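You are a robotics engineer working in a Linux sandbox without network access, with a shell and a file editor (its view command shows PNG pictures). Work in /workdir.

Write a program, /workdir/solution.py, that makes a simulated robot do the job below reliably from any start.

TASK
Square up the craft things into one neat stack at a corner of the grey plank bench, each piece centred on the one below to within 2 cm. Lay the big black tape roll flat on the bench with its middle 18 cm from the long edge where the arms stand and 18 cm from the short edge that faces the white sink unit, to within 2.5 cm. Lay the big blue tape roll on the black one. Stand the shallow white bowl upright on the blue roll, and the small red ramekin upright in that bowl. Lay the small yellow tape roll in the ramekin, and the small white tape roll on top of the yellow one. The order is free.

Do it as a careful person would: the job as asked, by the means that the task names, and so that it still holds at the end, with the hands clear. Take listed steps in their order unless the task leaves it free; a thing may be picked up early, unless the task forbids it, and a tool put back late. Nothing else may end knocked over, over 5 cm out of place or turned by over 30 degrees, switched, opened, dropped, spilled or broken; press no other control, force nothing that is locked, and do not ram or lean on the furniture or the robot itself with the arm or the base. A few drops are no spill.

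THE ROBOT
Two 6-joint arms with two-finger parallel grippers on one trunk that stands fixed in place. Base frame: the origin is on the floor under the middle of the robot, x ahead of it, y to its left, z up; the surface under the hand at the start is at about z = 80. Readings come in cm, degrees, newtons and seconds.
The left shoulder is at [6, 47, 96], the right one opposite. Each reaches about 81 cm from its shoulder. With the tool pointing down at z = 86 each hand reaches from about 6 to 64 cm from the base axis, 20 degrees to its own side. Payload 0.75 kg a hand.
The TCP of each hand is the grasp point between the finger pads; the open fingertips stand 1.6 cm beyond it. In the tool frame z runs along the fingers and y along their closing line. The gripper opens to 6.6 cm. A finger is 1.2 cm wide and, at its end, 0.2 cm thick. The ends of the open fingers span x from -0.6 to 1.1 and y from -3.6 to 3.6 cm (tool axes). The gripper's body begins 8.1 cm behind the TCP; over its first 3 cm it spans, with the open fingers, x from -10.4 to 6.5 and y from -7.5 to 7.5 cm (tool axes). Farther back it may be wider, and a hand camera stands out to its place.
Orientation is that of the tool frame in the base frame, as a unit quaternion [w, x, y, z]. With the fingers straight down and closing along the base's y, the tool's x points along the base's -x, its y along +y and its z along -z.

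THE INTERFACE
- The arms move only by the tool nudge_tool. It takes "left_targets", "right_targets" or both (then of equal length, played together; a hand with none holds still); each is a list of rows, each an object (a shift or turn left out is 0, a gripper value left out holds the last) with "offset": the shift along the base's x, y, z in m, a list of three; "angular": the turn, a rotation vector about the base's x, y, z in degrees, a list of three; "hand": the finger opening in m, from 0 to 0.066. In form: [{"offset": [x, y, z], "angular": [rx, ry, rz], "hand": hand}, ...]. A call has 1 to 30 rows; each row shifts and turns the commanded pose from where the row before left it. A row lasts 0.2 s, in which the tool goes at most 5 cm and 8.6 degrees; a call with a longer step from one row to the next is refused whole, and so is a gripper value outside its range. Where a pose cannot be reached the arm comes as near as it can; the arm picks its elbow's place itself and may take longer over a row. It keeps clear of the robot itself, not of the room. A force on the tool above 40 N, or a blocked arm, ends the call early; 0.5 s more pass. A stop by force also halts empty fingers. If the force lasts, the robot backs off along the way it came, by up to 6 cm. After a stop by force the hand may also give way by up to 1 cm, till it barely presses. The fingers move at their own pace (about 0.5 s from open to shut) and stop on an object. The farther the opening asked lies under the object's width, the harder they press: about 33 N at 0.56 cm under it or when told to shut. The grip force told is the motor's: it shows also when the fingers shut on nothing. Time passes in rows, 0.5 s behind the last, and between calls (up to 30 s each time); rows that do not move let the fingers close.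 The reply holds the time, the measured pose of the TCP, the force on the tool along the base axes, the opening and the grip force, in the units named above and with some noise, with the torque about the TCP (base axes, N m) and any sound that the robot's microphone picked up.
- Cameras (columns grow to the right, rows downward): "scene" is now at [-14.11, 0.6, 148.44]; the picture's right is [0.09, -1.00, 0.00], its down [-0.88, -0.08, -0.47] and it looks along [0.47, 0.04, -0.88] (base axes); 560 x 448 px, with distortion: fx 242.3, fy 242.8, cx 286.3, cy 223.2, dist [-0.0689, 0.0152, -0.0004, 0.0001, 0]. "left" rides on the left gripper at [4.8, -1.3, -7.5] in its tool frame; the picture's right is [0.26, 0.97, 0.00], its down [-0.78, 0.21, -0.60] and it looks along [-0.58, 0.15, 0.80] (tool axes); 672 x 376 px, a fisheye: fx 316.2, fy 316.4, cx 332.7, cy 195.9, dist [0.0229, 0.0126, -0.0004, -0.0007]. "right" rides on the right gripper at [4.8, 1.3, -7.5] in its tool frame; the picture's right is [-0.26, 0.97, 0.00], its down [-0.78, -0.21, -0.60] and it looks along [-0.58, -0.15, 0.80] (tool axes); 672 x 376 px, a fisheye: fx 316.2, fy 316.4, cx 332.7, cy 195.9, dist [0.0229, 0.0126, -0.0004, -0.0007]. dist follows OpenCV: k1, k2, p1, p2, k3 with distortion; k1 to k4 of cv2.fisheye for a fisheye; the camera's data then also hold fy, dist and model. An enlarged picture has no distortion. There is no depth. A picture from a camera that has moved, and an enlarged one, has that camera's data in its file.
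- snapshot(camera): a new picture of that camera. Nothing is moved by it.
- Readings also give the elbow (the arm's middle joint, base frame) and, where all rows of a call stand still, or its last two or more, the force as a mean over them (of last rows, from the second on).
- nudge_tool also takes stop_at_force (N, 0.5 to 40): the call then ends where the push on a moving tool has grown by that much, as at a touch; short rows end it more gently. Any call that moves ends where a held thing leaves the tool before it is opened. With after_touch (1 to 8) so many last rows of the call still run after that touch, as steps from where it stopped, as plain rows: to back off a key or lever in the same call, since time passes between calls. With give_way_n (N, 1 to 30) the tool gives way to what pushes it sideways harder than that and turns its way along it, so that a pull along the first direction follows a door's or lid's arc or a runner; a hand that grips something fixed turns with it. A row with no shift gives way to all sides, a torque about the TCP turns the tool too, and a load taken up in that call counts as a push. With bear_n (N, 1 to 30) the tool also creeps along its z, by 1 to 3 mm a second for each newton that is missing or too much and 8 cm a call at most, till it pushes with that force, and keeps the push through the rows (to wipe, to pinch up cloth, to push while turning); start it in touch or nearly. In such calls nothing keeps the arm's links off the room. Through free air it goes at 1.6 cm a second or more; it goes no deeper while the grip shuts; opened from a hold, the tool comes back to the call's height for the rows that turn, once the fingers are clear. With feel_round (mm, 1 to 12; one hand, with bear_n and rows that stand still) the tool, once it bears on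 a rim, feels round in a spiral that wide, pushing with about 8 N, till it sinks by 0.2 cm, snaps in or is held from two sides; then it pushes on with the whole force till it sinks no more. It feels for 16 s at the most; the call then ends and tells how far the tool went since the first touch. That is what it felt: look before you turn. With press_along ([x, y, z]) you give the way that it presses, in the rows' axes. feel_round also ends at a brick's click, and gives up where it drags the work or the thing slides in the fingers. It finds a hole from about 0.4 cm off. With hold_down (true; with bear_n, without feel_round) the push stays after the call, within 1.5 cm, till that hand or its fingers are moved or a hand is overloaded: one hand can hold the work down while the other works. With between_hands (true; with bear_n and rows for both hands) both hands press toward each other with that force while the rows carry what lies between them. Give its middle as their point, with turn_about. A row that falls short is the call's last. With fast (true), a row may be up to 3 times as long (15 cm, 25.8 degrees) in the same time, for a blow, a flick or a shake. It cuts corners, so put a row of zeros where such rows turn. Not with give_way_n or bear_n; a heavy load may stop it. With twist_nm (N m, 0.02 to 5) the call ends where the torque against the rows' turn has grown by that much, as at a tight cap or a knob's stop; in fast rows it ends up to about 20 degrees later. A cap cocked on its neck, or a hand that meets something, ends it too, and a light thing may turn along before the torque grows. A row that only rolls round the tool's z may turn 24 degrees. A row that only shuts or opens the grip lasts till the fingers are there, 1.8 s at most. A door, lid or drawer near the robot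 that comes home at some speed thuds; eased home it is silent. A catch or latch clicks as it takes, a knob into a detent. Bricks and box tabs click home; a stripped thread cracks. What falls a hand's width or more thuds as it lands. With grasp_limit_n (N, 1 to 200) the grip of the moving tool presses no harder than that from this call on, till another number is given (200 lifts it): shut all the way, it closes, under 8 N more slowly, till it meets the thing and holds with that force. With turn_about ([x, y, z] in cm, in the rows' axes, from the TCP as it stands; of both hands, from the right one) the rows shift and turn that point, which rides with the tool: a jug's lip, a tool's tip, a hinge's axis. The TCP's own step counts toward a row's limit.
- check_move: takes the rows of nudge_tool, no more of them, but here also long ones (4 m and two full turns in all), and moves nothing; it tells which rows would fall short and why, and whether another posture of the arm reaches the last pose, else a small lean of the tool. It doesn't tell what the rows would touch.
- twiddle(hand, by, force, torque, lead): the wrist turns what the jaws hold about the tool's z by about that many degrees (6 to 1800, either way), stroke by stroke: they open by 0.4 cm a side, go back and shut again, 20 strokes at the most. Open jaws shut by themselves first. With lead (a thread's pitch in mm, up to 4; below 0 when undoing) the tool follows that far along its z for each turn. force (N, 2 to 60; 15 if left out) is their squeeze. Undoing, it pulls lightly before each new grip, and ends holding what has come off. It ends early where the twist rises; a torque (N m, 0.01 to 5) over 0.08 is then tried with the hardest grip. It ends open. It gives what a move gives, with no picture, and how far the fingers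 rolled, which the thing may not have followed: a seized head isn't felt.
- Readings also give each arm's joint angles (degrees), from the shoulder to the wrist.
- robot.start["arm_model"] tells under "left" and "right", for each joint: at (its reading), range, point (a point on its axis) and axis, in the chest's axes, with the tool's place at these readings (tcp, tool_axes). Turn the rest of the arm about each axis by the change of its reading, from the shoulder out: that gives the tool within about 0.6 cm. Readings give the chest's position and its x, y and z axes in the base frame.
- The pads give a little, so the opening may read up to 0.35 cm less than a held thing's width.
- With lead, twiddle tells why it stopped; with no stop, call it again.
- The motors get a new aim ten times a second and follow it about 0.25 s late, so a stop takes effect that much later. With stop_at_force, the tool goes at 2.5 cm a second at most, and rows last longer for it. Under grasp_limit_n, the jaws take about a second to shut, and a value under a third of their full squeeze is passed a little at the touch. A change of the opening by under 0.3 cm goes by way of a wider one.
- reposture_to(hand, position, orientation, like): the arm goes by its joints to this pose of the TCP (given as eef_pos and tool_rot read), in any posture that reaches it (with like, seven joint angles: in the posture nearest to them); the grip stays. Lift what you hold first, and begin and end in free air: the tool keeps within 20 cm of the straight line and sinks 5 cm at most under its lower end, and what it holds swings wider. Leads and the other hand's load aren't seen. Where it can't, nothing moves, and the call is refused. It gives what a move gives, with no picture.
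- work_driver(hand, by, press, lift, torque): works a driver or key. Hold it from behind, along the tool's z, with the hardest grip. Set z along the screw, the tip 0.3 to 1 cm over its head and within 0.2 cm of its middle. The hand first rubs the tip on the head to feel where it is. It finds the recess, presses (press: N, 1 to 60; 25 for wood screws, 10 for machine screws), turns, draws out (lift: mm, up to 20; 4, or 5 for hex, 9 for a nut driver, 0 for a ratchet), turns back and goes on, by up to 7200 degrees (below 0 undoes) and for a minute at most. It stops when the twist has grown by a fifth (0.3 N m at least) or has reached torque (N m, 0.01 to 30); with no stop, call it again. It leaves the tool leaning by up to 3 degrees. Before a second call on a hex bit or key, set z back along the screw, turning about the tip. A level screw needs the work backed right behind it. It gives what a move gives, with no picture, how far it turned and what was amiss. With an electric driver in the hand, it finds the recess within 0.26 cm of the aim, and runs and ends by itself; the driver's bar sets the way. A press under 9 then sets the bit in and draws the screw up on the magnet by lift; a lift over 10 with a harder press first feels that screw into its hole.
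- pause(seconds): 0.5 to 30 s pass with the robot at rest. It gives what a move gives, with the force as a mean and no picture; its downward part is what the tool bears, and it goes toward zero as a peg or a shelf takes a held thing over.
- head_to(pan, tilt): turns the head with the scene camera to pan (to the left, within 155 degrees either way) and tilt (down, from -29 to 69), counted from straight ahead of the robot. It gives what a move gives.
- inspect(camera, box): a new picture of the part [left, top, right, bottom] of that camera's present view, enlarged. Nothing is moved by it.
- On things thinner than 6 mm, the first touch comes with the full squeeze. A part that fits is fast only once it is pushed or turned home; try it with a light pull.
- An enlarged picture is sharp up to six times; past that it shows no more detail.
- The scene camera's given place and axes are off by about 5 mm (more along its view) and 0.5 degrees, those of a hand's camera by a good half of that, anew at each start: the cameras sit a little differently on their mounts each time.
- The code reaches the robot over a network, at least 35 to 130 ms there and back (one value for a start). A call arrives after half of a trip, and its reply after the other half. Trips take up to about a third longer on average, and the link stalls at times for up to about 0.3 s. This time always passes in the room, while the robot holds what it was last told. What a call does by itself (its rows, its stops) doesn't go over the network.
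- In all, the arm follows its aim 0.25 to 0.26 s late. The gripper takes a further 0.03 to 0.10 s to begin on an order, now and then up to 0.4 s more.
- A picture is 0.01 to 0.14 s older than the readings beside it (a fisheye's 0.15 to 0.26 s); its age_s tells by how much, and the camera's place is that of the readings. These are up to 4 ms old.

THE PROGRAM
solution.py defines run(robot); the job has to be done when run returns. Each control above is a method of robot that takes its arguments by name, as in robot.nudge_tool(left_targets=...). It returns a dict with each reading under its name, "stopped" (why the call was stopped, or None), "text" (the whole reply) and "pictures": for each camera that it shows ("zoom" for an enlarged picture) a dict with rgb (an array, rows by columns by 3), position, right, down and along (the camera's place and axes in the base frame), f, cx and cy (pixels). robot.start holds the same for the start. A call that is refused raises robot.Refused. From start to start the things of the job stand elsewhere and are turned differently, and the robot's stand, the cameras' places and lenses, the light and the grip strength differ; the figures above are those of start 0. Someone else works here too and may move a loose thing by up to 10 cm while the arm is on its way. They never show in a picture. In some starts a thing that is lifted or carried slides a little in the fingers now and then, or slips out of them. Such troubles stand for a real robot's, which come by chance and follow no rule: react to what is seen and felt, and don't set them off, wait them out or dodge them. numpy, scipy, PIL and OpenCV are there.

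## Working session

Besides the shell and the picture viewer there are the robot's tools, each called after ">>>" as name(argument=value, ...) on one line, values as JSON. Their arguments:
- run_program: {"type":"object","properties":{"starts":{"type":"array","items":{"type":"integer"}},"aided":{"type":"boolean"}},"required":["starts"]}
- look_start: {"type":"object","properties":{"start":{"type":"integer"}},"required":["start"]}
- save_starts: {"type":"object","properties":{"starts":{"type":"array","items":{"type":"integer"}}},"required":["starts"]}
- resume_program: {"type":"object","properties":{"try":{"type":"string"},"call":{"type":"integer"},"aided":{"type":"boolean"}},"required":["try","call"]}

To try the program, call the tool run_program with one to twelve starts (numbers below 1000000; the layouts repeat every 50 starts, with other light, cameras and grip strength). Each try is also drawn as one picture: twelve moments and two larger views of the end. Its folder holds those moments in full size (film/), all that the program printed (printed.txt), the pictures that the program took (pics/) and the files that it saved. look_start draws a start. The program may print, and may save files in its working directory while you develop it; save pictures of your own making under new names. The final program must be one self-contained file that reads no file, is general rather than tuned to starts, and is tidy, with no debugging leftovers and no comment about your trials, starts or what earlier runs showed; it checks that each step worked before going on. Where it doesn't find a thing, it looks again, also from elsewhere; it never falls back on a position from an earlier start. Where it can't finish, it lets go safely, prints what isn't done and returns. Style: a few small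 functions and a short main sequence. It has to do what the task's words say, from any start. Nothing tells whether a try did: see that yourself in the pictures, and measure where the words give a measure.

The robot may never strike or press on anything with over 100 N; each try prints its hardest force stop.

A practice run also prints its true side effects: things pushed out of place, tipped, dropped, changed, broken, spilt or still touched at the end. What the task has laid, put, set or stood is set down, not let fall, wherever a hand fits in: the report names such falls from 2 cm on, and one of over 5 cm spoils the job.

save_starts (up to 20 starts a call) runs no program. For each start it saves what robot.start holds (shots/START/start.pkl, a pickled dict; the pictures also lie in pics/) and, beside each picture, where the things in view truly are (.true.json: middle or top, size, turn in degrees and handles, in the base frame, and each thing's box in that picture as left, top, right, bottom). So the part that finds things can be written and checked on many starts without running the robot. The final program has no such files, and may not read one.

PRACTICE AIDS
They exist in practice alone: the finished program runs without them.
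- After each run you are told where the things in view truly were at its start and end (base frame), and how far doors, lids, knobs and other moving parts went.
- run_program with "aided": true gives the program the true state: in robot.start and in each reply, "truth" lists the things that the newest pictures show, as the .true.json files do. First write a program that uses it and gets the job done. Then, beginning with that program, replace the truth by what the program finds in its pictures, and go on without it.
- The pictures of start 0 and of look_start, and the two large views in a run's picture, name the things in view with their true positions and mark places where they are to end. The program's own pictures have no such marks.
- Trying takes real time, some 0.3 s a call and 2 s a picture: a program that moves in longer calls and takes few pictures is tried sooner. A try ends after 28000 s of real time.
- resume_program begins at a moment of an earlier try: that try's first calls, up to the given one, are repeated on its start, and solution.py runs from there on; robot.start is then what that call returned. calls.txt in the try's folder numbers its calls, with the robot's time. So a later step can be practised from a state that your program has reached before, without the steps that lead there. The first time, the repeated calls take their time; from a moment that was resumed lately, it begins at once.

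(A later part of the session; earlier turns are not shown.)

```bash
cd /workdir && ls && cat build.sh && cat src/p1.py
```

```text
R.pkl
a.txt
b.txt
build.sh
dbg.py
ev.py
geo.py
kin.py
lib.py
m.png
m2.png
mont.py
mount.py
mount2.py
pics
reach.py
runs
shots
sol.py
solution.py
src
src_v1
src_v2
start0
t1.py
t10.py
t11.py
t12.py
t13.py
t14.py
t15.py
t16.py
t17.py
t18.py
t19.py
t2.py
t20.py
t21.py
t22.py
t23.py
t24.py
t25.py
t26.py
t27.py
t28.py
t3.py
t4.py
t5.py
t6.py
t7.py
t8.py
t9.py
truepose.py
u.py
variants.py
vis.py
yel.pkl
cd /workdir; cat src/p1.py src/p2.py src/p3.py > sol.py; if [ "$1" = dev ]; then cat sol.py src/dev.py > solution.py; else cp sol.py solution.py; fi
"""Stack the tape rolls, the bowl and the ramekin at the corner of the plank bench.

Lengths are in cm and angles in degrees. Every piece is round, so its pose is the
middle of its top and its axis; both come from fitting its circular edges to a
picture. All places are kept in the scene camera's frame, and an arm is tied to
that frame afresh by a close look before each grasp and each release.
"""
from collections import namedtuple

import cv2
import numpy as np
from scipy.ndimage import median_filter, uniform_filter1d
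from scipy.optimize import least_squares
from scipy.spatial.transform import Rotation as Rot

UP = np.array([0.0, 0.0, 1.0])
BENCH_Z = 80.0
CORNER_TO_GOAL = np.array([18.0, 18.0, 0.0])
LIGHT, DARK, RED = (.33, .34, .33), (-.33, -.34, -.33), (1.5, -1, -.5)

Pose = namedtuple('Pose', 'top up')
Outline = namedtuple('Outline', 'points out along step')
Move = namedtuple('Move', 'cost name arm grip origin pick_yaw target place_yaw')

# seat: how far over its foot the next piece rests. tint: range of log(green / blue).
# edges, the foot last: radius, depth under the top, colour inside minus outside, and where the edge shows,
# as a range of how far that side faces the camera (outward over upward part of the line of sight).
Piece = namedtuple('Piece', 'radius height seat tint edges')
ALL, NEAR = (-99, 99), (.08, 99)
PIECES = {
    'black roll': Piece(5.72, 4.8, 4.8, (-.24, .28), [
        (4.07, 0, (1.2, .3, -.9), ALL), (3.78, 0, DARK, ALL), (5.72, 0, LIGHT, NEAR), (5.72, 4.8, DARK, NEAR)]),
    'blue roll': Piece(5.6, 2.5, 2.5, (-9, -.24), [
        (4.11, 0, (1, 0, -1), ALL), (3.8, 0, DARK, ALL), (5.6, 0, (-.4, .2, .9), ALL), (5.6, 2.5, (-1, 0, 1), NEAR)]),
    'bowl': Piece(6.95, 4.3, 0.5, (-.24, .6), [
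        (6.97, .07, LIGHT, ALL), (5.44, 3.85, LIGHT, (.5, 99))]),
    'ramekin': Piece(4.42, 4.6, 0.8, (-.24, 9), [
        (4.28, 0, (-.5, .7, .5), ALL), (4.5, .08, RED, (-.6, 0)), (4.21, 4.55, RED, NEAR)]),
    'yellow roll': Piece(3.1, 1.9, 1.9, (.28, 9), [
        (3.1, 0, (.5, .5, 0), ALL), (2.02, 0, (0, -1.5, .8), ALL), (1.72, 0, DARK, ALL)]),
    'white roll': Piece(3.1, 1.9, 1.9, (-.24, .28), [
        (3.1, 0, LIGHT, ALL), (2.02, 0, (.3, -.3, -1), ALL)]),
}
ORDER = list(PIECES)

# The big pieces are pinched by the wall; the small rolls are held by spreading the fingers in their core,
# so that they fit into the ramekin. wall, depth: where the pads go. lean: the wall's slope.
# loose, tight: the openings asked. held: the range of the opening with the piece in hand.
Hold = namedtuple('Hold', 'wall depth lean loose tight held')
HOLDS = {
    'black roll': Hold(4.75, 2.2, 0, 4.2, 0, (1.3, 2.6)),
    'blue roll': Hold(4.7, 1.0, 0, 4.0, 0, (1.2, 2.5)),
    'bowl': Hold(6.25, 1.5, 17, 3.4, 0, (.15, 1.3)),
    'ramekin': Hold(4.15, 1.5, 0, 2.4, 0, (.2, 1.3)),
    'yellow roll': Hold(0, .6, 0, 0, 3.6, (.4, 2.8)),
    'white roll': Hold(0, .6, 0, 0, 3.6, (.4, 2.8)),
}

DOWN = np.diag([-1.0, 1.0, -1.0])
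PAD = np.array([.42, 0, .8])
UPPER_ARM, FOREARM, WRIST, REACH = 30.6, 30.0, 19.97, 58.8
SIDES, TILTS, YAWS = np.array([-1, 1]), np.arange(0, 56, 5), np.arange(-90, 91, 15)


class Mishap(Exception):
    """A step did not work out; the bench has to be looked over again."""


# ---------------------------------------------------------------- geometry

def unit(v):
    return v / (np.linalg.norm(v, axis=-1, keepdims=True) + 1e-12)


def apart(a, b):
    """Distance seen from above."""
    return np.linalg.norm((a - b)[..., :2], axis=-1)


def turn(rotvecs):
    rotvecs = np.asarray(rotvecs, float)
    return Rot.from_rotvec(rotvecs.reshape(-1, 3), degrees=True).as_matrix().reshape(*rotvecs.shape, 3)


def rotvec(matrix):
    return Rot.from_matrix(matrix).as_rotvec(degrees=True)


def angle(a, b):
    return np.degrees(np.arccos(np.clip((a * b).sum(-1), -1, 1)))


def align(a, b):
    """The smallest rotation that takes direction a to direction b."""
    return turn(unit(np.cross(a, b)) * angle(a, b))


def circle(up, count):
    """Unit vectors all round an axis."""
    phase = np.arange(count)[:, None] * 2 * np.pi / count
    first = unit(np.cross((.1, 1, .2), up))
    return np.cos(phase) * first + np.sin(phase) * np.cross(up, first)


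def grid(xs, ys, z):
    return np.stack(np.broadcast_arrays(xs[:, None], ys, z), -1)


def standing(name, foot):
    return Pose(foot + PIECES[name].height * UP, UP)


def foot_of(name, pose):
    return pose.top - PIECES[name].height * pose.up


def seat_of(name, pose):
    """Where the foot of the next piece belongs."""
    return foot_of(name, pose) + PIECES[name].seat * pose.up


def rims(name, pose, margin=0.0):
    """The top and bottom circles of a cylinder round a piece."""
    ring = (PIECES[name].radius + margin) * circle(pose.up, 16)
    return np.array([pose.top + ring, foot_of(name, pose) + ring])


def summit(name, pose):
    """The height of a piece's highest point."""
    return pose.top[2] + PIECES[name].radius * np.hypot(*pose.up[:2])


def covers(upper, lower, poses):
    """Whether one piece lies on or in another."""
    overlap = PIECES[upper].radius + PIECES[lower].radius - apart(poses[upper].top, poses[lower].top)
    return overlap > .5 and foot_of(upper, poses[upper])[2] > foot_of(lower, poses[lower])[2] + .2


def slide(point, eye, height):
    """Move a point along the line of sight to a height."""
    return eye + (point - eye) * (height - eye[2]) / (point[2] - eye[2])


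def finished_stack(goal):
    poses, foot = {}, goal
    for name in ORDER:
        poses[name] = standing(name, foot)
        foot = seat_of(name, poses[name])
    return poses


def ways_to_lie(name):
    """Poses of a piece over a spot, in groups: on the bench, at its height in the stack, on or against something."""
    radius, height = PIECES[name][:2]
    ups = [turn(lean * axis) @ UP for lean in (14, 29, 44) for axis in circle(UP, 12)]
    leaning = [Pose((height * up[2] + radius * np.hypot(*up[:2])) * UP, up) for up in ups]
    raised = [standing(name, lift * UP) for lift in (2, 4.5, 7.5)]
    return [standing(name, 0 * UP)], [finished_stack(0 * UP)[name]], leaning + raised


# ---------------------------------------------------------------- pictures

def sample(image, pixels):
    flat = pixels.reshape(-1, 2).astype(np.float32)
    padded = np.vstack([flat, np.zeros((-len(flat) % 1024, 2), np.float32)]).reshape(-1, 1024, 2)
    values = cv2.remap(image, padded, None, cv2.INTER_LINEAR).reshape(-1, *image.shape[2:])
    return values[:len(flat)].reshape(*pixels.shape[:-1], *image.shape[2:])


class View:
    """A picture with its camera, and a mask of the part that the fingers leave free."""

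    def __init__(self, picture, eye, twist=np.eye(3)):
        self.cam, self.eye = picture, eye
        self.axes = np.array([picture[k] for k in ('right', 'down', 'along')]) @ twist.T
        self.image = cv2.GaussianBlur(np.float32(picture['rgb']), (0, 0), 0.7)
        self.log = np.log(self.image + 12)
        self.free = np.ones(self.image.shape[:2], np.float32)

    def project(self, points):
        local = (points - self.eye) @ self.axes.T
        radius = np.hypot(local[..., 0], local[..., 1]) + 1e-9
        if self.cam.get('model') == 'fisheye':
            ideal = np.arctan2(radius, local[..., 2])
        else:
            ideal = radius / np.maximum(local[..., 2], 1e-3)
        k1, k2 = self.cam.get('dist', (0, 0))[:2]
        scale = ideal * (1 + ideal ** 2 * (k1 + k2 * ideal ** 2)) / radius
        focal = self.cam['f'], self.cam.get('fy', self.cam['f'])
        return local[..., :2] * scale[..., None] * focal + (self.cam['cx'], self.cam['cy'])

    def shows(self, pixels):
        return sample(self.free, pixels) > .99

    def hide(self, sections):
        """Mask a solid, given as a row of cross-sections."""
        share = np.linspace(0, 1, 7)[:, None, None]
        for near, far in zip(sections, sections[1:]):
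            slices = self.project(near + share * (far - near)).clip(-3000, 3000).astype(np.int32)
            for pair in zip(slices, slices[1:]):
                cv2.fillConvexPoly(self.free, cv2.convexHull(np.vstack(pair)), 0)

    def contrast(self, points, outline, gap):
        """How well each set of outline points lies on the colour steps that it should."""
        inner, outer = self.project(points - gap * outline.out), self.project(points + gap * outline.out)
        step = ((sample(self.log, inner) - sample(self.log, outer)) * outline.step).sum(-1)
        return (np.tanh(4 * step) * self.shows(outer) * self.shows(inner)).sum(-1)

    def edges(self, points, outline, reach):
        """For each outline point the best edge within reach (px): place, normal, weight, visibility."""
        pixels = self.project(points)
        normal = unit(self.project(points + .02 * outline.along) - pixels)[:, ::-1] * (1, -1)
        normal *= np.sign((normal * (self.project(points + .02 * outline.out) - pixels)).sum(1))[:, None]
        offsets = np.arange(-reach - 1, reach + 1.01, .5)
        line = pixels[:, None] + offsets[:, None] * normal[:, None]
        profile, seen = sample(self.image, line), self.shows(line).all(1)
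        step = ((profile[:, :-4] - profile[:, 4:]) * outline.step[:, None]).sum(-1)
        step /= profile.mean((1, 2))[:, None] + 12
        peak = step.argmax(1)
        inside = (peak > 0) & (peak < step.shape[1] - 1)
        a, b, c = (step[np.arange(len(step)), peak.clip(1, step.shape[1] - 2) + k] for k in (-1, 0, 1))
        offset = offsets[peak + 2] + .25 * inside * (a - c) / np.minimum(a - 2 * b + c, -1e-6)
        return pixels + offset[:, None] * normal, normal, np.clip(b / .12, 0, 1) * inside * seen, seen


def piece_outline(name, pose, eye, count=48, covered=False):
    """The edges of a piece that show from eye; of a covered piece, only its foot."""
    out, rows = circle(pose.up, 2 * count if covered else count), []
    for radius, depth, step, (low, high) in PIECES[name].edges[-1 if covered else 0:]:
        points = pose.top + radius * out - depth * pose.up
        facing = ((eye - points) * out).sum(1) / np.maximum((eye - points) @ pose.up, 1)
        ring = np.stack([points, out, np.cross(pose.up, out), np.tile(step, (len(out), 1))])
        rows.append(ring[:, (low < facing) & (facing < high)])
    return Outline(*np.hstack(rows))


def finger_outline(pos, rot, opening):
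    """The edges of both fingers that the hand's camera sees."""
    back, across = np.linspace(.15, 4.6, 20)[:, None], np.linspace(.1, .7, 10)[:, None]
    rows = []
    for start, along, out, run in (((-.1, 0, 1.62), (-.36, .1, -1), (-1, -.5, .2), back),
                                   ((.89, .2, 1.62), (.2, .447, -1), (.7, .7, .3), back),
                                   ((0, 0, 1.62), (1, 0, 0), (0, -.5, 1), across)):
        line = np.stack(np.broadcast_arrays(np.add(start, (0, opening / 2, 0)) + run * along, out, along))
        rows += [line, line * (1, -1, 1)]
    points, out, along = np.hstack(rows) @ rot.T
    return Outline(points + pos, out, along, np.tile(DARK, (len(points), 1)))


def fit(view, outline, centre, spread, tilt, gaps=(.35, .25, .17, .12)):
    """Shift and tilt an outline onto a picture: random searches from several seeds, then least squares.

    Returns the new centre, the rotation about it, and the shares of the outline that match and that show.
    """
    def rotation(x):
        return turn(x[..., 3:] @ np.eye(2, 3))

    def placed(x, points):
        return centre + x[..., None, :3] + (points - centre) @ rotation(x).swapaxes(-1, -2)

    def polish(x):
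        def misses(x):
            return ((view.project(placed(x, outline.points)) - found) * normal).sum(1)

        for reach in (4, 3, 2):
            found, normal, weight, seen = view.edges(placed(x, outline.points), outline, reach)
            x = least_squares(lambda x: np.r_[weight * misses(x), 2 * x / scale], x, loss='cauchy', f_scale=.6,
                              max_nfev=10).x
        return centre + x[:3], rotation(x), (weight * (abs(misses(x)) < 1)).mean(), seen.mean()

    rng = np.random.default_rng(0)
    scale, seeds = np.r_[spread, tilt, tilt], np.zeros((1, 5))
    sparse = Outline(*(field[::2] for field in outline))
    for gap, width, count, keep in zip(gaps, (1, .35, .12, .05), (5000, 300, 150, 100), (12, 6, 3, 3)):
        steps = rng.uniform(-1, 1, (count, 1, 5)) * scale * width ** np.array([1, 1, .7, .5, .5])
        trials = seeds + steps * np.linspace(0, 2, count).clip(0, 1)[:, None, None]
        score = view.contrast(placed(trials.reshape(-1, 5), sparse.points), sparse, gap).reshape(count, -1)
        if len(seeds) > 1:
            trials, score = trials[score.argmax(0), np.arange(len(seeds))], score.max(0)
        seeds = trials.reshape(-1, 5)[np.argsort(-score.ravel())[:keep]]
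    return max(map(polish, [np.zeros(5), *seeds]), key=lambda result: result[2])


def locate(view, guesses, spread, tilt, share=.5, covered=False):
    """Fit pieces (name: pose) to a picture as one body. Returns the pose of the last, or None."""
    outlines = [piece_outline(name, pose, view.eye, covered=covered) for name, pose in guesses.items()]
    guess = list(guesses.values())[-1]
    top, rotation, match, seen = fit(view, Outline(*np.hstack(outlines)), guess.top, spread, tilt)
    near = (abs(top - guess.top) < 1.3 * np.array(spread) + .2).all()
    return Pose(top, rotation @ guess.up) if near and match > max(.2, share * seen) else None


def has_colour(view, name, pose):
    """Whether the top or the near side, whichever is more colourful, has the piece's tint."""
    piece, out = PIECES[name], circle(pose.up, 36)
    near = out[np.argsort(out @ (view.eye - pose.top))[-12:]]
    tints = [np.median(sample(view.log, view.project(pose.top + points)) @ (0, 1, -1))
             for points in ((piece.radius - .55) * out, piece.radius * near - .7 * pose.up)]
    return piece.tint[0] < max(tints, key=abs) < piece.tint[1]


def candidates(view, name, spots, lies):
    """The few poses, each one of the lies moved to one of the spots, at which a piece fits the picture best."""
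    middle, scores = spots.mean(0), []
    for lie in lies:
        outline = piece_outline(name, Pose(middle + lie.top, lie.up), view.eye, 20)
        scores.append(np.hstack([view.contrast(part[:, None] - middle + outline.points, outline, .25)
                                 for part in np.array_split(spots, 20)]) / len(outline.points))
    scores = np.array(scores)
    for _ in range(4):
        lie, spot = np.unravel_index(scores.argmax(), scores.shape)
        if scores[lie, spot] > .15:
            scores[:, apart(spots, spots[spot]) < 4] = -1
            yield Pose(spots[spot] + lies[lie].top, lies[lie].up)


def find_corner(view):
    """The near right corner of the bench: where the grain of the planks ends, both ways."""
    xs, ys = np.arange(8, 70, .2), np.arange(-65, 35, .2)
    pixels = view.project(grid(xs, ys, BENCH_Z))
    shade = sample(view.log, pixels).mean(-1)
    ridges = uniform_filter1d(abs(shade - median_filter(shade, (9, 1))) * view.shows(pixels), 5, 0)
    grain = np.minimum(ridges / np.percentile(ridges, 72), 1) - .5
    beyond = grain[::-1, ::-1].cumsum(0).cumsum(1)[::-1, ::-1]
    i, j = np.unravel_index(beyond.argmax(), beyond.shape)
    if not (16 < i < len(xs) - 100 and 18 < j < len(ys) - 100 and grain[i:i + 100, j:j + 100].mean() > .1):
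        return None
    across = np.median(shade[:, j + 10:j + 170], axis=1)
    i = max(range(i - 12, i + 28), key=lambda k: across[k:k + 4].mean() - across[k - 4:k].mean())
    along = grain[i + 10:i + 170].mean(0)
    j = max(range(j - 10, j + 11), key=lambda k: along[k:k + 8].mean() - along[k - 8:k].mean())
    return np.array([xs[i] - .1, ys[j] - .1, BENCH_Z])
```

```bash
cd /workdir && cat src/p2.py
```

```text
# ---------------------------------------------------------------- arms

class Arm:
    """One arm. pos and rot are its readings, corrected by shift and twist into the scene camera's frame."""

    def __init__(self, robot, side):
        self.robot, self.side, self.sign = robot, side, 1 if side == 'left' else -1
        self.reading, self.shift, self.twist, self.slack = robot.start, np.zeros(3), np.eye(3), 0.0
        self.load, self.in_hand, self.parked = None, None, False
        self.setbacks = {name: np.zeros((len(SIDES), len(TILTS))) for name in ORDER}
        self.mount = self.find_mount(robot.start['pictures'][side])

    @property
    def shoulder(self):
        return np.array([6, 47 * self.sign, 96]) + self.shift

    @property
    def pos(self):
        return self.reading[self.side + '_eef_pos'] + self.shift

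    @property
    def rot(self):
        return self.twist @ Rot.from_quat(np.roll(self.reading[self.side + '_tool_rot'], -1)).as_matrix()

    @property
    def opening(self):
        return self.reading[self.side + '_opening']

    @property
    def held(self):
        return Pose(self.pos + self.rot @ self.in_hand.top, self.rot @ self.in_hand.up)

    def holds(self, name):
        return HOLDS[name].held[0] < self.opening < HOLDS[name].held[1]

    def find_mount(self, picture):
        """How far the hand's camera sits from its given place, told by where it sees the fingers."""
        view = View(picture, np.array(picture['position']))
        outline = finger_outline(self.pos, self.rot, self.opening)
        tcp, _, match, _ = fit(view, outline, self.pos, (.8, .8, .9), .01, (.1, .07, .05, .04))
        return (self.pos - tcp) @ self.rot * (match > .45)

    def view(self):
        """A picture from the hand's camera, with the fingers and their load masked."""
        picture = self.robot.snapshot(camera=self.side)['pictures'][self.side]
        lever = self.twist @ (picture['position'] + self.shift - self.pos)
        view = View(picture, self.pos + lever + self.rot @ self.mount, self.twist)
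        finger = np.array([[(x, y + self.opening / 2, z) for x in xs for y in (-.2, thick)] for z, xs, thick in
                           ((1.75, (-.25, 1.1), .35), (-3, (-1.9, 2), 2.4), (-5.6, (-2.6, 3.3), 2.6))])
        for mirror in (1, -1):
            view.hide(self.pos + finger * (1, mirror, 1) @ self.rot.T)
        if self.load:
            view.hide(rims(self.load, self.held))
        return view

    def register(self, believed, true):
        """Correct the readings, so that what the arm believes to be at one pose is at the other."""
        twist = align(believed.up, true.up)
        self.shift = self.shift + true.top - self.pos - twist @ (believed.top - self.pos)
        self.twist = twist @ self.twist

    def elbow(self, wrist):
        line = wrist - self.shoulder
        span = np.linalg.norm(line, axis=-1, keepdims=True)
        run = (span ** 2 + UPPER_ARM ** 2 - FOREARM ** 2) / (2 * span)
        rise = np.sqrt(np.maximum(UPPER_ARM ** 2 - run ** 2, 0))
        return self.shoulder + run * unit(line) + rise * unit(np.cross(line, np.cross(UP, line)))

    def body(self, pos, rot, opening):
        """Balls (centres, radii) that fill the hand and the forearm, for any number of poses."""
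        fingers = [(x, side * (opening / 2 + y), z, radius) for side in (-1, 1) for x, y, z, radius in
                   ((.4, .2, 1.1, .55), (.3, .5, -.6, 1), (.1, 1, -3, 1.7), (.5, 1.2, -5.6, 2.5))]
        rail = [(0, y, -9.8, 2.6) for y in (-6, -3, 0, 3, 6)]
        rest = [(5.4, -1.5 * self.sign, -8.2, 1.4), (-9, 0, -12.3, 3.4), (0, 0, -14, 3.8), (0, 0, -WRIST, 4)]
        balls = np.array(fingers + rail + rest)
        centres = pos[..., None, :] + balls[:, :3] @ rot.swapaxes(-1, -2)
        wrist = centres[..., -1:, :]
        forearm = wrist + (self.elbow(wrist) - wrist) * np.array([[.2], [.4], [.6]])
        return np.concatenate([centres, forearm], -2), np.r_[balls[:, 3], 3.2, 3.2, 3.2]

    def pitch(self, pos, rot):
        """The shoulder's pitch from upright at a pose, and its axis."""
        wrist = pos - WRIST * rot[:, 2]
        upper, axis = unit(self.elbow(wrist) - self.shoulder), unit(np.cross(UP, wrist - self.shoulder))
        return np.degrees(np.arctan2(np.cross(UP, upper) @ axis, upper[2])), axis

    def rows(self, waypoints, pace):
        """Short rows through the waypoints. Where the shoulder turns back, an extra row takes up its play."""
        pos, rot = self.pos, self.rot
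        for to_pos, to_rot in waypoints:
            shift, spin = to_pos - pos, rotvec(to_rot @ rot.T)
            count = int(max(np.linalg.norm(shift) / pace, np.linalg.norm(spin) / 7)) + 1
            for _ in range(count):
                before, axis = self.pitch(pos, rot)
                pos, rot = pos + shift / count, turn(spin / count) @ rot
                change = self.pitch(pos, rot)[0] - before
                play = .75 + .68 * np.sin(np.radians(max(before - 11.3, 0)))
                extra = np.clip(np.sign(change) * play - self.slack, -2.6, 2.6) * (abs(change) * count > .12)
                if abs(extra) > .15:
                    self.slack += extra
                    yield np.radians(extra) * np.cross(axis, pos - self.shoulder), extra * axis
                self.slack = np.clip(self.slack + change, -play, play)
                yield shift / count, spin / count

    def send(self, rows, **limits):
        self.reading, self.parked = self.robot.nudge_tool(**{self.side + '_targets': rows + [{}]}, **limits), False
        if self.load and not self.holds(self.load):
            name, self.load = self.load, None
            raise Mishap(f'the {name} slipped out of the fingers')
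        return not self.reading['stopped']

    def follow(self, waypoints, pace=3.2, **limits):
        """Move through (pos, rot) waypoints, at pace cm a row. Returns False if something stopped the arm."""
        rows = [{'offset': list(shift / 100), 'angular': list(spin)} for shift, spin in self.rows(waypoints, pace)]
        return all(self.send(rows[k:k + 29], **limits) for k in range(0, len(rows), 29))

    def settle(self, pos, rot, within=.25):
        """Go straight to a pose, correcting until the readings are there."""
        for _ in range(4):
            if np.linalg.norm(pos - self.pos) < within and np.linalg.norm(rotvec(rot @ self.rot.T)) < 1.5:
                return
            self.follow([(pos, rot)])
        if np.linalg.norm(pos - self.pos) > 1.2:
            raise Mishap(f'the {self.side} hand did not get to where it was sent')

    def descend(self, pos, rot):
        """Go slowly down to a pose. Returns False, without pushing on, if the hand stays above it."""
        self.follow([(pos, rot)], 1)
        return self.pos[2] < pos[2] + 1.1

    def grip(self, opening):
        self.send([{'hand': opening / 100}, {}])

    def release(self):
        name, self.load = self.load, None
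        self.grip(HOLDS[name].loose)

    def headroom(self, pos, rot, poses):
        """How far each pose has to be raised for the hand and its load to pass over the pieces."""
        centres, radii = self.body(pos, rot, self.opening)
        if self.load:
            foot = pos[..., None, :] + rims(self.load, self.in_hand)[1] @ rot.swapaxes(-1, -2)
            centres, radii = np.concatenate([centres, foot], -2), np.r_[radii, np.zeros(foot.shape[-2])]
        ground = np.full(centres.shape[:-1], BENCH_Z)
        for name, pose in poses.items():
            if name != self.load:
                over = apart(centres, pose.top) < PIECES[name].radius + radii + 2.5
                ground = np.maximum(ground, over * summit(name, pose))
        return np.maximum((ground + 2 + radii - centres[..., 2]).max(-1), 0)

    def rise(self, poses):
        """Go straight up, until the hand and its load are clear of the pieces."""
        self.follow([(self.pos + (self.headroom(self.pos, self.rot, poses) + .7) * UP, self.rot)])

    def travel(self, pos, rot, poses):
        """Go to above a pose, as low as the pieces on the way allow; higher after each stop."""
        for extra in (0, 1.5, 3):
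            share = np.linspace(0, 1, int(apart(pos, self.pos) / 2.5) + 3)[:, None]
            line, rots = self.pos + share * (pos - self.pos), turn(share * rotvec(rot @ self.rot.T)) @ self.rot
            lift = self.headroom(line, rots, poses)
            away = np.maximum(apart(line[:, None], line) - 2.5, 0)
            line += (np.where(lift > 0, lift - away, 0).max(1).clip(0)[:, None] + extra) * UP
            wrist = line - WRIST * rots[:, :, 2] - self.shoulder
            excess = apart(wrist, 0) - np.sqrt((REACH + .8) ** 2 - wrist[:, 2] ** 2)
            line -= excess.clip(0)[:, None] * unit(wrist * (1, 1, 0))
            if self.follow(zip(line, rots)):
                return
        raise Mishap(f'the {self.side} arm was stopped on its way')


# ---------------------------------------------------------------- planning

def bearing(arm, point):
    return np.degrees(np.arctan2(*(point - arm.shoulder)[1::-1]))


def grasp_pose(name, pose, side, tilt, yaw):
    """Tool poses that hold a piece: at one side of it, tilted outward for reach, heading along yaw."""
    hold = HOLDS[name]
    side, tilt, yaw = (value[..., None] for value in np.broadcast_arrays(side, tilt, yaw))
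    frame = align(UP, pose.up) @ turn(yaw * UP)
    rot = frame @ turn(side * (-hold.lean, 0, 0)) @ turn(tilt * (0, -1, 0)) @ DOWN
    return pose.top + side * hold.wall * frame[..., 1] - hold.depth * pose.up - rot @ PAD, rot


def grasp_costs(arm, name, pose, poses):
    """For each side and tilt, the cost of holding the piece at a pose with the best heading, and that heading."""
    yaws = bearing(arm, pose.top) + YAWS
    pos, rot = grasp_pose(name, pose, SIDES[:, None, None], TILTS[:, None], yaws)
    wrist = pos - WRIST * rot[..., 2]
    span = np.maximum(*(np.linalg.norm(wrist + lift * UP - arm.shoulder, axis=-1) for lift in (0, 6)))
    bend = angle(unit(wrist - arm.elbow(wrist)), rot[..., 2])
    centres, radii = arm.body(pos, rot, HOLDS[name].loose)
    room = (centres[..., 2] - radii - BENCH_Z)[..., radii > 1].min(-1) + 1
    for other, place in poses.items():
        if other != name and apart(place.top, pose.top) > 4:
            outside = np.stack([apart(centres, place.top) - PIECES[other].radius,
                                centres[..., 2] - summit(other, place)]).clip(0)
            room = np.minimum(room, (np.hypot(*outside) - radii).min(-1))
    hidden = 1 - unit((pos - pose.top)[..., :2]) @ unit(pose.top[:2] + (13, 0))
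    cost = ((span - 55).clip(0) ** 2 / 6 + (3 - room).clip(0) ** 2 + (YAWS / 60) ** 2
            + ((TILTS[:, None] / 25) ** 2 + .7 * hidden if HOLDS[name].wall else (TILTS[:, None] / 9) ** 2))
    cost[(span > REACH) | (room < .7) | (bend < 15) | (bend > 118)] = np.inf
    return cost.min(-1), yaws[cost.argmin(-1)]


def plan_move(arms, name, origin, target, poses):
    """The best way for one arm to take a piece from one pose to another."""
    moves = []
    for arm in arms:
        (pick, pick_yaw), (place, place_yaw) = (grasp_costs(arm, name, pose, poses) for pose in (origin, target))
        cost = pick + place + arm.setbacks[name]
        best = np.unravel_index(cost.argmin(), cost.shape)
        grip = SIDES[best[0]], TILTS[best[1]]
        moves.append(Move(cost[best], name, arm, grip, origin, pick_yaw[best], target, place_yaw[best]))
    return min(moves, key=lambda move: move.cost)


def plan_stopover(arms, name, poses, goal):
    """The move to the free spot from which a piece best goes on to the stack, with the cost of both legs."""
    radius, moves = PIECES[name].radius, []
    others = {other: pose for other, pose in poses.items() if other != name}
    later = {**poses, **dict(list(finished_stack(goal).items())[:ORDER.index(name) + 1])}
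    steps = np.arange(radius + 4, 47, 3.5)
    for foot in grid(steps, steps, 0).reshape(-1, 3) + goal - CORNER_TO_GOAL:
        free = all(apart(foot, pose.top) > radius + PIECES[other].radius + 2.5 for other, pose in others.items())
        behind = foot[0] > goal[0] and abs(foot[1] - goal[1] * (foot[0] + 13) / (goal[0] + 13)) < radius + 8
        if free and radius + 11 < apart(foot, goal) < 33 and not behind:
            first = plan_move(arms, name, poses[name], standing(name, foot), poses)
            second = plan_move(arms, name, first.target, later[name], later)
            moves.append(first._replace(cost=first.cost + second.cost + apart(foot, poses[name].top) / 30))
    return min(moves, key=lambda move: move.cost, default=Move(np.inf, *[None] * 7))


def in_the_way(arms, other, name, target, poses):
    """Whether a later piece lies on the next one or near its target, or would be hard to grasp afterwards."""
    crowds = apart(poses[other].top, target.top) < PIECES[other].radius + PIECES[name].radius + 2
    now, then = (min(grasp_costs(arm, other, poses[other], state)[0].min() for arm in arms)
                 for state in (poses, {**poses, name: target}))
    return covers(other, name, poses) or crowds or then > now + 2.5


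def next_move(bench):
    """Take the next piece to the stack; first clear its way, or bring it within reach of the better arm."""
    poses, arms, (name, *later) = bench.poses, bench.arms, ORDER[bench.built():]
    if name not in poses:
        raise Mishap(f'the {name} was not found')
    target = bench.target(name)
    for other in sorted(set(later) & set(poses), key=lambda other: (-foot_of(other, poses[other])[2], other)):
        if in_the_way(arms, other, name, target, poses):
            move = plan_stopover(arms, other, poses, bench.goal)
            if move.cost < np.inf:
                return move
    move = plan_move(arms, name, poses[name], target, poses)
    if move.cost > 10:
        detour = plan_stopover(arms, name, poses, bench.goal)
        move = detour if detour.cost + 5 < move.cost else move
    if move.cost == np.inf:
        raise Mishap(f'no arm can take the {name} to the stack')
    return move
```

```bash
cd /workdir && cat src/p3.py && cat src/dev.py && cat variants.py
```

```text
# ---------------------------------------------------------------- the bench

class Bench:
    """The goal and the pose of each piece, as the scene camera sees them."""

    def __init__(self, robot, arms):
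        self.robot, self.arms = robot, arms
        self.poses, self.offsets, self.zooms, self.lift = {}, [], [], np.zeros(3)
        self.goal = self.overview = None

    def picture(self, reply, camera):
        return View(reply['pictures'][camera], reply['pictures'][camera]['position'] + self.lift)

    def zoom(self, points):
        """An enlarged picture that holds the points; one taken since anything last moved will do."""
        pixels, size = self.overview.project(points).reshape(-1, 2), np.array(self.overview.free.shape[::-1])
        half = size * np.clip((np.ptp(pixels, axis=0) / 2 / size).max() + .005, 1 / 12, .5)
        for width, view in self.zooms:
            if width < 1.3 * half[0] and view.shows(view.project(points)).all():
                return view
        middle = np.clip((pixels.min(0) + pixels.max(0)) / 2, half, size - half)
        box = [int(edge) for edge in np.r_[middle - half, middle + half]]
        self.zooms.append((half[0], self.picture(self.robot.inspect(camera='scene', box=box), 'zoom')))
        return self.zooms[-1][1]

    def measure(self, name, guess, spread, tilt, share=.5, covered=False, view=None):
        """The pose of a piece near a guess, from a close picture; None if it is not there."""
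        view = view or self.zoom(rims(name, guess, max(2, spread[0])))
        pose = locate(view, {name: guess}, spread, tilt, share, covered)
        return pose if pose and (covered or has_colour(view, name, pose)) else None

    def measure_foot(self, name, guess):
        return self.measure(name, guess, (.8, .8, .2), .5, .35, covered=True)

    def track(self, name, guess, spread):
        """Find a piece again: close to where it should be, or else farther off and tilted."""
        return self.measure(name, guess, spread, 8) or self.measure(name, guess, (3.2, 3.2, 3), 25, .58)

    def search(self, name, view=None):
        """Look for a piece all over this end of the bench."""
        area = self.goal - CORNER_TO_GOAL + grid(np.arange(-2, 66, .4), np.arange(-2, 76, .4), 0).reshape(-1, 3)
        wide = view or self.zoom(np.array([area - 5 * UP, area + 12 * UP])[:, ::7])
        for lies, tilt in zip(ways_to_lie(name), (5, 15, 12)):
            for guess in candidates(wide, name, area, lies):
                pose = self.measure(name, guess, (2, 2, 2), tilt, .63, view=view)
                if pose:
                    return pose
        return None

    def search_by_hand(self, name):
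        """Look for a piece with the hands' cameras, behind the stack and where it was last seen."""
        for spot in [self.goal + (14, 0, 0)] + [pose.top for pose in [self.poses.get(name)] if pose]:
            for arm in self.arms:
                rot = turn(bearing(arm, spot) * UP) @ turn((0, -25, 0)) @ DOWN
                arm.travel(spot - rot @ (-2, 0, 20), rot, self.poses)
                view = arm.view()
                park(self, arm)
                pose = self.search(name, view)
                if pose:
                    return settled(name, pose, view.eye)
        return None

    def find_goal(self):
        """Find the corner of the bench, at the height at which the scene camera sees the pieces stand."""
        for pan, tilt in ((0, 50), (-12, 55), (8, 45)):
            self.robot.head_to(pan=pan, tilt=tilt)
            self.overview, self.zooms = self.picture(self.robot.snapshot(camera='scene'), 'scene'), []
            corner = find_corner(self.overview)
            if corner is not None:
                self.goal = corner + CORNER_TO_GOAL
                break
        else:
            raise Mishap('the corner of the bench was not found')
        found = {name: self.search(name) for name in ORDER}
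        errors = [BENCH_Z - foot_of(name, pose)[2] for name, pose in found.items() if pose]
        self.lift = np.median([error for error in errors if abs(error) < 2.5] or [0]) * UP
        for view in [self.overview] + [view for _, view in self.zooms]:
            view.eye = view.eye + self.lift
        self.goal = slide(corner + self.lift, self.overview.eye, BENCH_Z) + CORNER_TO_GOAL

    def find_covered(self, name, cover):
        """A roll under the next piece shows only its foot, if anything: it is where it was, or right under that."""
        beneath = Pose(np.r_[cover.top[:2], finished_stack(self.goal)[name].top[2]], UP)
        known = self.poses.get(name, beneath)
        if name == 'yellow roll':
            return known if apart(known.top, cover.top) < 3 else beneath
        seen = self.measure_foot(name, known) or self.measure_foot(name, beneath)
        return Pose(seen.top, UP) if seen else beneath

    def find(self, name, above):
        """Where a piece is now, or None."""
        known, cover = self.poses.get(name), self.poses.get(above)
        if name.endswith('roll') and cover and abs(cover.top - finished_stack(self.goal)[above].top)[2] < 1.2:
            return self.find_covered(name, cover)
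        pose = known and self.track(name, known, (2, 2, 1.5)) or self.search(name)
        if pose:
            return settled(name, pose, self.overview.eye)
        if known and any(covers(other, name, self.poses) for other in self.poses):
            return known
        return self.search_by_hand(name)

    def survey(self):
        """Bring all poses up to date, from the top of the stack down."""
        self.zooms = []
        if self.goal is None:
            self.find_goal()
        for name, above in zip(ORDER[::-1], [None] + ORDER[:0:-1]):
            self.poses[name] = self.find(name, above)
            self.poses = {name: pose for name, pose in self.poses.items() if pose}

    def built(self):
        """How many pieces of the stack stand right."""
        foot = self.goal
        for count, name in enumerate(ORDER):
            pose = self.poses.get(name)
            if not pose or angle(pose.up, UP) > 7 or apart(foot_of(name, pose), foot) > 1.5:
                return count
            if abs(foot_of(name, pose)[2] - foot[2]) > 1:
                return count
            foot = seat_of(name, pose)
        return len(ORDER)

    def target(self, name):
        """The pose that a piece is to have on the stack as it now stands. Both small rolls go mid-ramekin."""
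        index = ORDER.index(name)
        foot = seat_of(ORDER[index - 1], self.poses[ORDER[index - 1]]) if index else self.goal
        if name == 'white roll':
            foot = np.r_[self.poses['ramekin'].top[:2], foot[2]]
        return standing(name, foot)


def settled(name, pose, eye):
    """A picture tells depth least well: slide a level piece along the line of sight to the height where it rests."""
    for height in (BENCH_Z + PIECES[name].height, finished_stack(BENCH_Z * UP)[name].top[2]):
        if abs(pose.top[2] - height) < 1 and angle(pose.up, UP) < 4:
            return Pose(slide(pose.top, eye, height), UP)
    return pose


# ---------------------------------------------------------------- handling

def park(bench, arm):
    """Take the hand up and out of the scene camera's way; lower and let go first of what it still holds."""
    if arm.load:
        arm.follow([(arm.pos + (BENCH_Z - .3 - foot_of(arm.load, arm.held)[2]) * UP, arm.rot)], 1, stop_at_force=20)
        arm.release()
    if not arm.parked:
        arm.rise(bench.poses)
        arm.twist = np.eye(3)
        for each in bench.arms:
            each.shift = np.median(bench.offsets or [np.zeros(3)], axis=0)
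        arm.travel(arm.shoulder + (15, 0, 15), DOWN, bench.poses)
        arm.parked = True


def pick(bench, move):
    """Look at a piece with the hand's camera, from afar and from close by, and take hold of it."""
    name, arm, pose, hold = move.name, move.arm, move.origin, HOLDS[move.name]
    pos, rot = grasp_pose(name, pose, *move.grip, move.pick_yaw)
    above = pos + (hold.depth + 2) * pose.up

    def look(spread):
        seen = locate(arm.view(), {name: pose}, spread, 5)
        if not seen:
            raise Mishap(f'the {name} is not where it was')
        arm.register(seen, pose)

    arm.grip(6.6)
    arm.travel(pose.top - rot @ (-1.5, -.4 * hold.wall * move.grip[0], 8), rot, bench.poses)
    look((2.2, 2.2, 1.5))
    arm.travel(above + UP, rot, bench.poses)
    arm.settle(above, rot, .5)
    look((1, 1, .8))
    arm.grip(hold.loose)
    arm.settle(above, rot)
    if not arm.descend(pos, rot):
        raise Mishap(f'the fingers met something on their way to the {name}')
    arm.settle(pos, rot, .37)
    arm.grip(hold.tight)
    if not arm.holds(name):
        raise Mishap(f'the fingers missed the {name}')
    arm.load, arm.in_hand = name, Pose((pose.top - pos) @ rot, pose.up @ rot)
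    bench.offsets.append(arm.shift)


def line_up(bench, arm, under, spread):
    """Tie the arm to the scene again: by where its load is seen, or by where it sees the ramekin under its load."""
    believed = true = None
    if HOLDS[arm.load].wall:
        believed, true = arm.held, bench.track(arm.load, arm.held, spread)
    elif 'ramekin' in under:
        dishes = {name: under[name] for name in ('bowl', 'ramekin') if name in under}
        believed, true = locate(arm.view(), dishes, spread, 2.5), under['ramekin']
    if believed and true:
        arm.register(believed, true)
    elif under:
        raise Mishap(f'the {arm.load} could not be lined up with the stack')


def place(bench, move):
    """Carry the held piece over its target, line it up by sight, and set it down."""
    name, arm, target = move.name, move.arm, move.target
    pos, rot = grasp_pose(name, target, *move.grip, move.place_yaw)
    under = {other: pose for other, pose in bench.poses.items() if other != name and apart(pose.top, target.top) < 4}
    rim = max([pose.top[2] for pose in under.values()] + [BENCH_Z]) - foot_of(name, target)[2]
    arm.rise(bench.poses)
    arm.travel(pos + (rim + 2.5) * UP, rot, bench.poses)
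    for height, spread in ((rim + 2.2, (2.5, 2.5, 1.5)), (1 if HOLDS[name].wall else rim + .8, (1, 1, 1))):
        arm.settle(pos + max(height, arm.pos[2] - pos[2]) * UP, rot, .5)
        arm.settle(pos + height * UP, rot, .45)
        bench.zooms = []
        line_up(bench, arm, under, spread)
        if height > rim + 2:
            check_base(bench, under)
    arm.settle(pos + height * UP, rot)
    if not arm.descend(pos - .2 * UP, rot) and height > 2:
        raise Mishap(f'the {name} did not go into the ramekin')
    arm.release()


def check_base(bench, under):
    """Make sure by the foot of its upper big roll that the stack is still in its place."""
    for name in [name for name in ('blue roll', 'black roll') if name in under][:1]:
        if not bench.measure_foot(name, under[name]):
            raise Mishap(f'the {name} is not where it was')


def carry_out(bench, move):
    """Make a move. If it fails, the piece goes back where it was, and that grasp is less welcome from then on."""
    arm = move.arm
    try:
        pick(bench, move)
        place(bench, move)
        bench.poses[move.name] = move.target
    except Mishap as mishap:
        print(f'Trying again: {mishap}.')
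        arm.setbacks[move.name] += np.outer(SIDES == move.grip[0], abs(TILTS - move.grip[1]) <= 5)
        if arm.load:
            place(bench, move._replace(target=move.origin, place_yaw=move.pick_yaw))
        else:
            arm.grip(HOLDS[move.name].loose)


def run(robot):
    bench = Bench(robot, [Arm(robot, 'left'), Arm(robot, 'right')])
    moves_left, retries_left = 24, 4
    while retries_left >= 0:
        try:
            for arm in bench.arms:
                park(bench, arm)
            bench.survey()
            if bench.built() == len(ORDER) or not moves_left or not retries_left:
                break
            moves_left -= 1
            carry_out(bench, next_move(bench))
        except (Mishap, robot.Refused) as mishap:
            print(f'Looking again: {mishap}.')
            retries_left -= 1
    missing = ORDER[bench.built():]
    print(f'Not in place: {", ".join(missing)}.' if missing else 'The stack is done.')


# ---- practice logging
import pickle,traceback,time
np.set_printoptions(suppress=True,linewidth=200,precision=2)
LOG=[];TXT=[];MOT=[];STATE={'truth':None,'stage':'','t':0,'arm':None}
def say(*a): TXT.append('%4.0f '%STATE['t']+' '.join(str(x) for x in a))
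class Spy:
    def __init__(s,robot):
        s.r=robot; s.start=dict(robot.start); s.Refused=robot.Refused; s.n=0; s.start['pictures']=dict(s.start.get('pictures') or {})
        for c in('left','right'):
            if c not in s.start['pictures']: s.start['pictures'][c]=robot.snapshot(camera=c)['pictures'][c]
    def __getattr__(s,k):
        f=getattr(s.r,k)
        def g(**kw):
            s.n+=1; r=f(**kw)
            if r.get('pictures'): STATE['truth']=r.get('truth'); [p.__setitem__('truth',r.get('truth')) for p in r['pictures'].values()]
            if r.get('t'): STATE['t']=r['t']
            if k=='nudge_tool':
                side='left' if 'left_targets' in kw else 'right'; rows=kw[side+'_targets']
                import sys; fr=sys._getframe(1); who=[]
                while fr and len(who)<7: who.append(fr.f_code.co_name); fr=fr.f_back
                who=[w for w in who if w in('settle','descend','travel','rise','grip','park')][:1]
                MOT.append(dict(n=s.n,t=r['t'],side=side,rows=rows,who=who and who[0],stage=STATE['stage'],goal=STATE.get('goal'),r={a:b for a,b in r.items() if a not in('pictures','truth')}))
                say('      c%d'%s.n,who and who[0],len(rows),'cmd',sum(np.array(x.get('offset',(0,0,0))) for x in rows)*100.,'miss',(np.array(r[side+'_eef_pos'])-STATE['goal']) if who!=['grip'] else '','F',r[side+'_force'],'o',r[side+'_opening'])
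            if r.get('stopped'): say('STOPPED',r['stopped']); print('STOPPED',STATE['stage'],'c%d'%s.n,str(r['stopped'])[17:70])
            if any(w in r.get('text','') for w in('sound','thud','heard')): say('SOUND',[l for l in r['text'].split('\n') if any(w in l for w in('sound','thud','heard'))])
            return r
        return g
_fit,_locate,_pick,_place,_next,_run,_survey,_follow,_park=fit,locate,pick,place,next_move,run,Bench.survey,Arm.follow,park
def fit(*a,**k):
    STATE['fit']=r=_fit(*a,**k); return r
def locate(view,guesses,spread,tilt,share=.5,covered=False):
    r=_locate(view,guesses,spread,tilt,share,covered); f=STATE['fit']; g=list(guesses.values())[-1]; arm=STATE['arm']
    view.__dict__.setdefault('small',{**view.cam,'rgb':cv2.imencode('.jpg',np.ascontiguousarray(view.cam['rgb']),[1,96,cv2.IMWRITE_JPEG_SAMPLING_FACTOR,cv2.IMWRITE_JPEG_SAMPLING_FACTOR_444])[1]})
    LOG.append(dict(stage=STATE['stage'],cam=view.small,eye=view.eye,axes=view.axes,free=np.packbits(view.free>.5),guesses={k:tuple(v) for k,v in guesses.items()},spread=spread,tilt=tilt,share=share,covered=covered,fit=f,ok=bool(r),t=STATE['t'],
        arm=arm and dict(pos=arm.pos,rot=arm.rot,side=arm.side,load=arm.load,held=arm.load and tuple(arm.held),shift=arm.shift,opening=arm.opening)))
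    say('   #%d'%(len(LOG)-1),STATE['stage'],'hand' if view.cam.get('model') else 'foot' if covered else 'zoom',list(guesses),'d',f[0]-g.top,'up',(f[1]@g.up)[:2],'q %.2f/%.2f'%f[2:],'' if r else 'FAIL')
    return r
def pick(b,m):
    STATE['stage']='pick'; STATE['arm']=m.arm; _pick(b,m); say('  picked, shift',m.arm.shift,'twist',rotvec(m.arm.twist),'opening',m.arm.opening)
def place(b,m):
    STATE['stage']='place'; _place(b,m); say('  placed, shift',m.arm.shift,'twist',rotvec(m.arm.twist),'miss',m.arm.pos-grasp_pose(m.name,m.target,*m.grip,m.place_yaw)[0])
def park(b,arm): STATE['stage']='park'; _park(b,arm); STATE['stage']='survey'
def next_move(b):
    say('built',b.built(),'goal',b.goal,' '.join(k[:3]+str(p.top.round(1))+('' if p.up[2]==1 else '~%.0f'%angle(p.up,UP)) for k,p in b.poses.items()))
    t=time.time(); m=_next(b)
    say('MOVE',m.name,m.arm.side,'cost %.1f'%m.cost,[int(x) for x in m.grip],'yaw %.0f %.0f'%(m.pick_yaw,m.place_yaw),'to',m.target.top,'%.1fs'%(time.time()-t)); STATE.setdefault('moves',[]).append(m.name[:3]+m.arm.side[0].upper()+str(m.grip[1])+('*' if apart(m.target.top,b.goal)>5 else ''))
    return m
def follow(s,waypoints,*a,**k):
    waypoints=list(waypoints); STATE['goal']=waypoints[-1][0]-s.shift; return _follow(s,waypoints,*a,**k)
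Arm.follow=follow
def survey(s): STATE['stage']='survey'; STATE['bench']=s; _survey(s)
Bench.survey=survey
_print=print
def print(*a): say('PRINT',*a); _print(*a)
def run(robot):
    spy=Spy(robot)
    try: _run(spy)
    except Exception: print(traceback.format_exc()[-500:])
    print(' '.join(STATE.get('moves',[])))
    b=STATE.get('bench'); b and say('END goal',b.goal,' '.join(k[:3]+str(p.top.round(1))+('' if p.up[2]==1 else '~%.0f'%angle(p.up,UP)) for k,p in b.poses.items()))
    open('log.txt','w').write('\n'.join(TXT)+'\n'); pickle.dump(LOG,open('log.pkl','wb')); pickle.dump(MOT,open('mot.pkl','wb'))
DIV=('''        seeds = trials.reshape(-1, 5)[np.argsort(-score.ravel())[:keep]]''','''        seeds = trials.reshape(-1, 5)[np.argsort(-score.ravel())[:keep]]''')
V={'base':variant(),
   'more':variant(('(12, 6, 3, 3)','(24, 12, 8, 6)')),
   'level':variant(('scale * width ** np.array([1, 1, .7, .5, .5])','scale * width ** np.array([1, 1, .7, .5, .5]) * np.c_[np.ones((count, 3)), np.tile(rng.uniform(0, 1, (count, 1)), 2)][:, None]')),
   'both':variant(('(12, 6, 3, 3)','(24, 12, 8, 6)'),('scale * width ** np.array([1, 1, .7, .5, .5])','scale * width ** np.array([1, 1, .7, .5, .5]) * np.c_[np.ones((count, 3)), np.tile(rng.uniform(0, 1, (count, 1)), 2)][:, None]')),
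}
```

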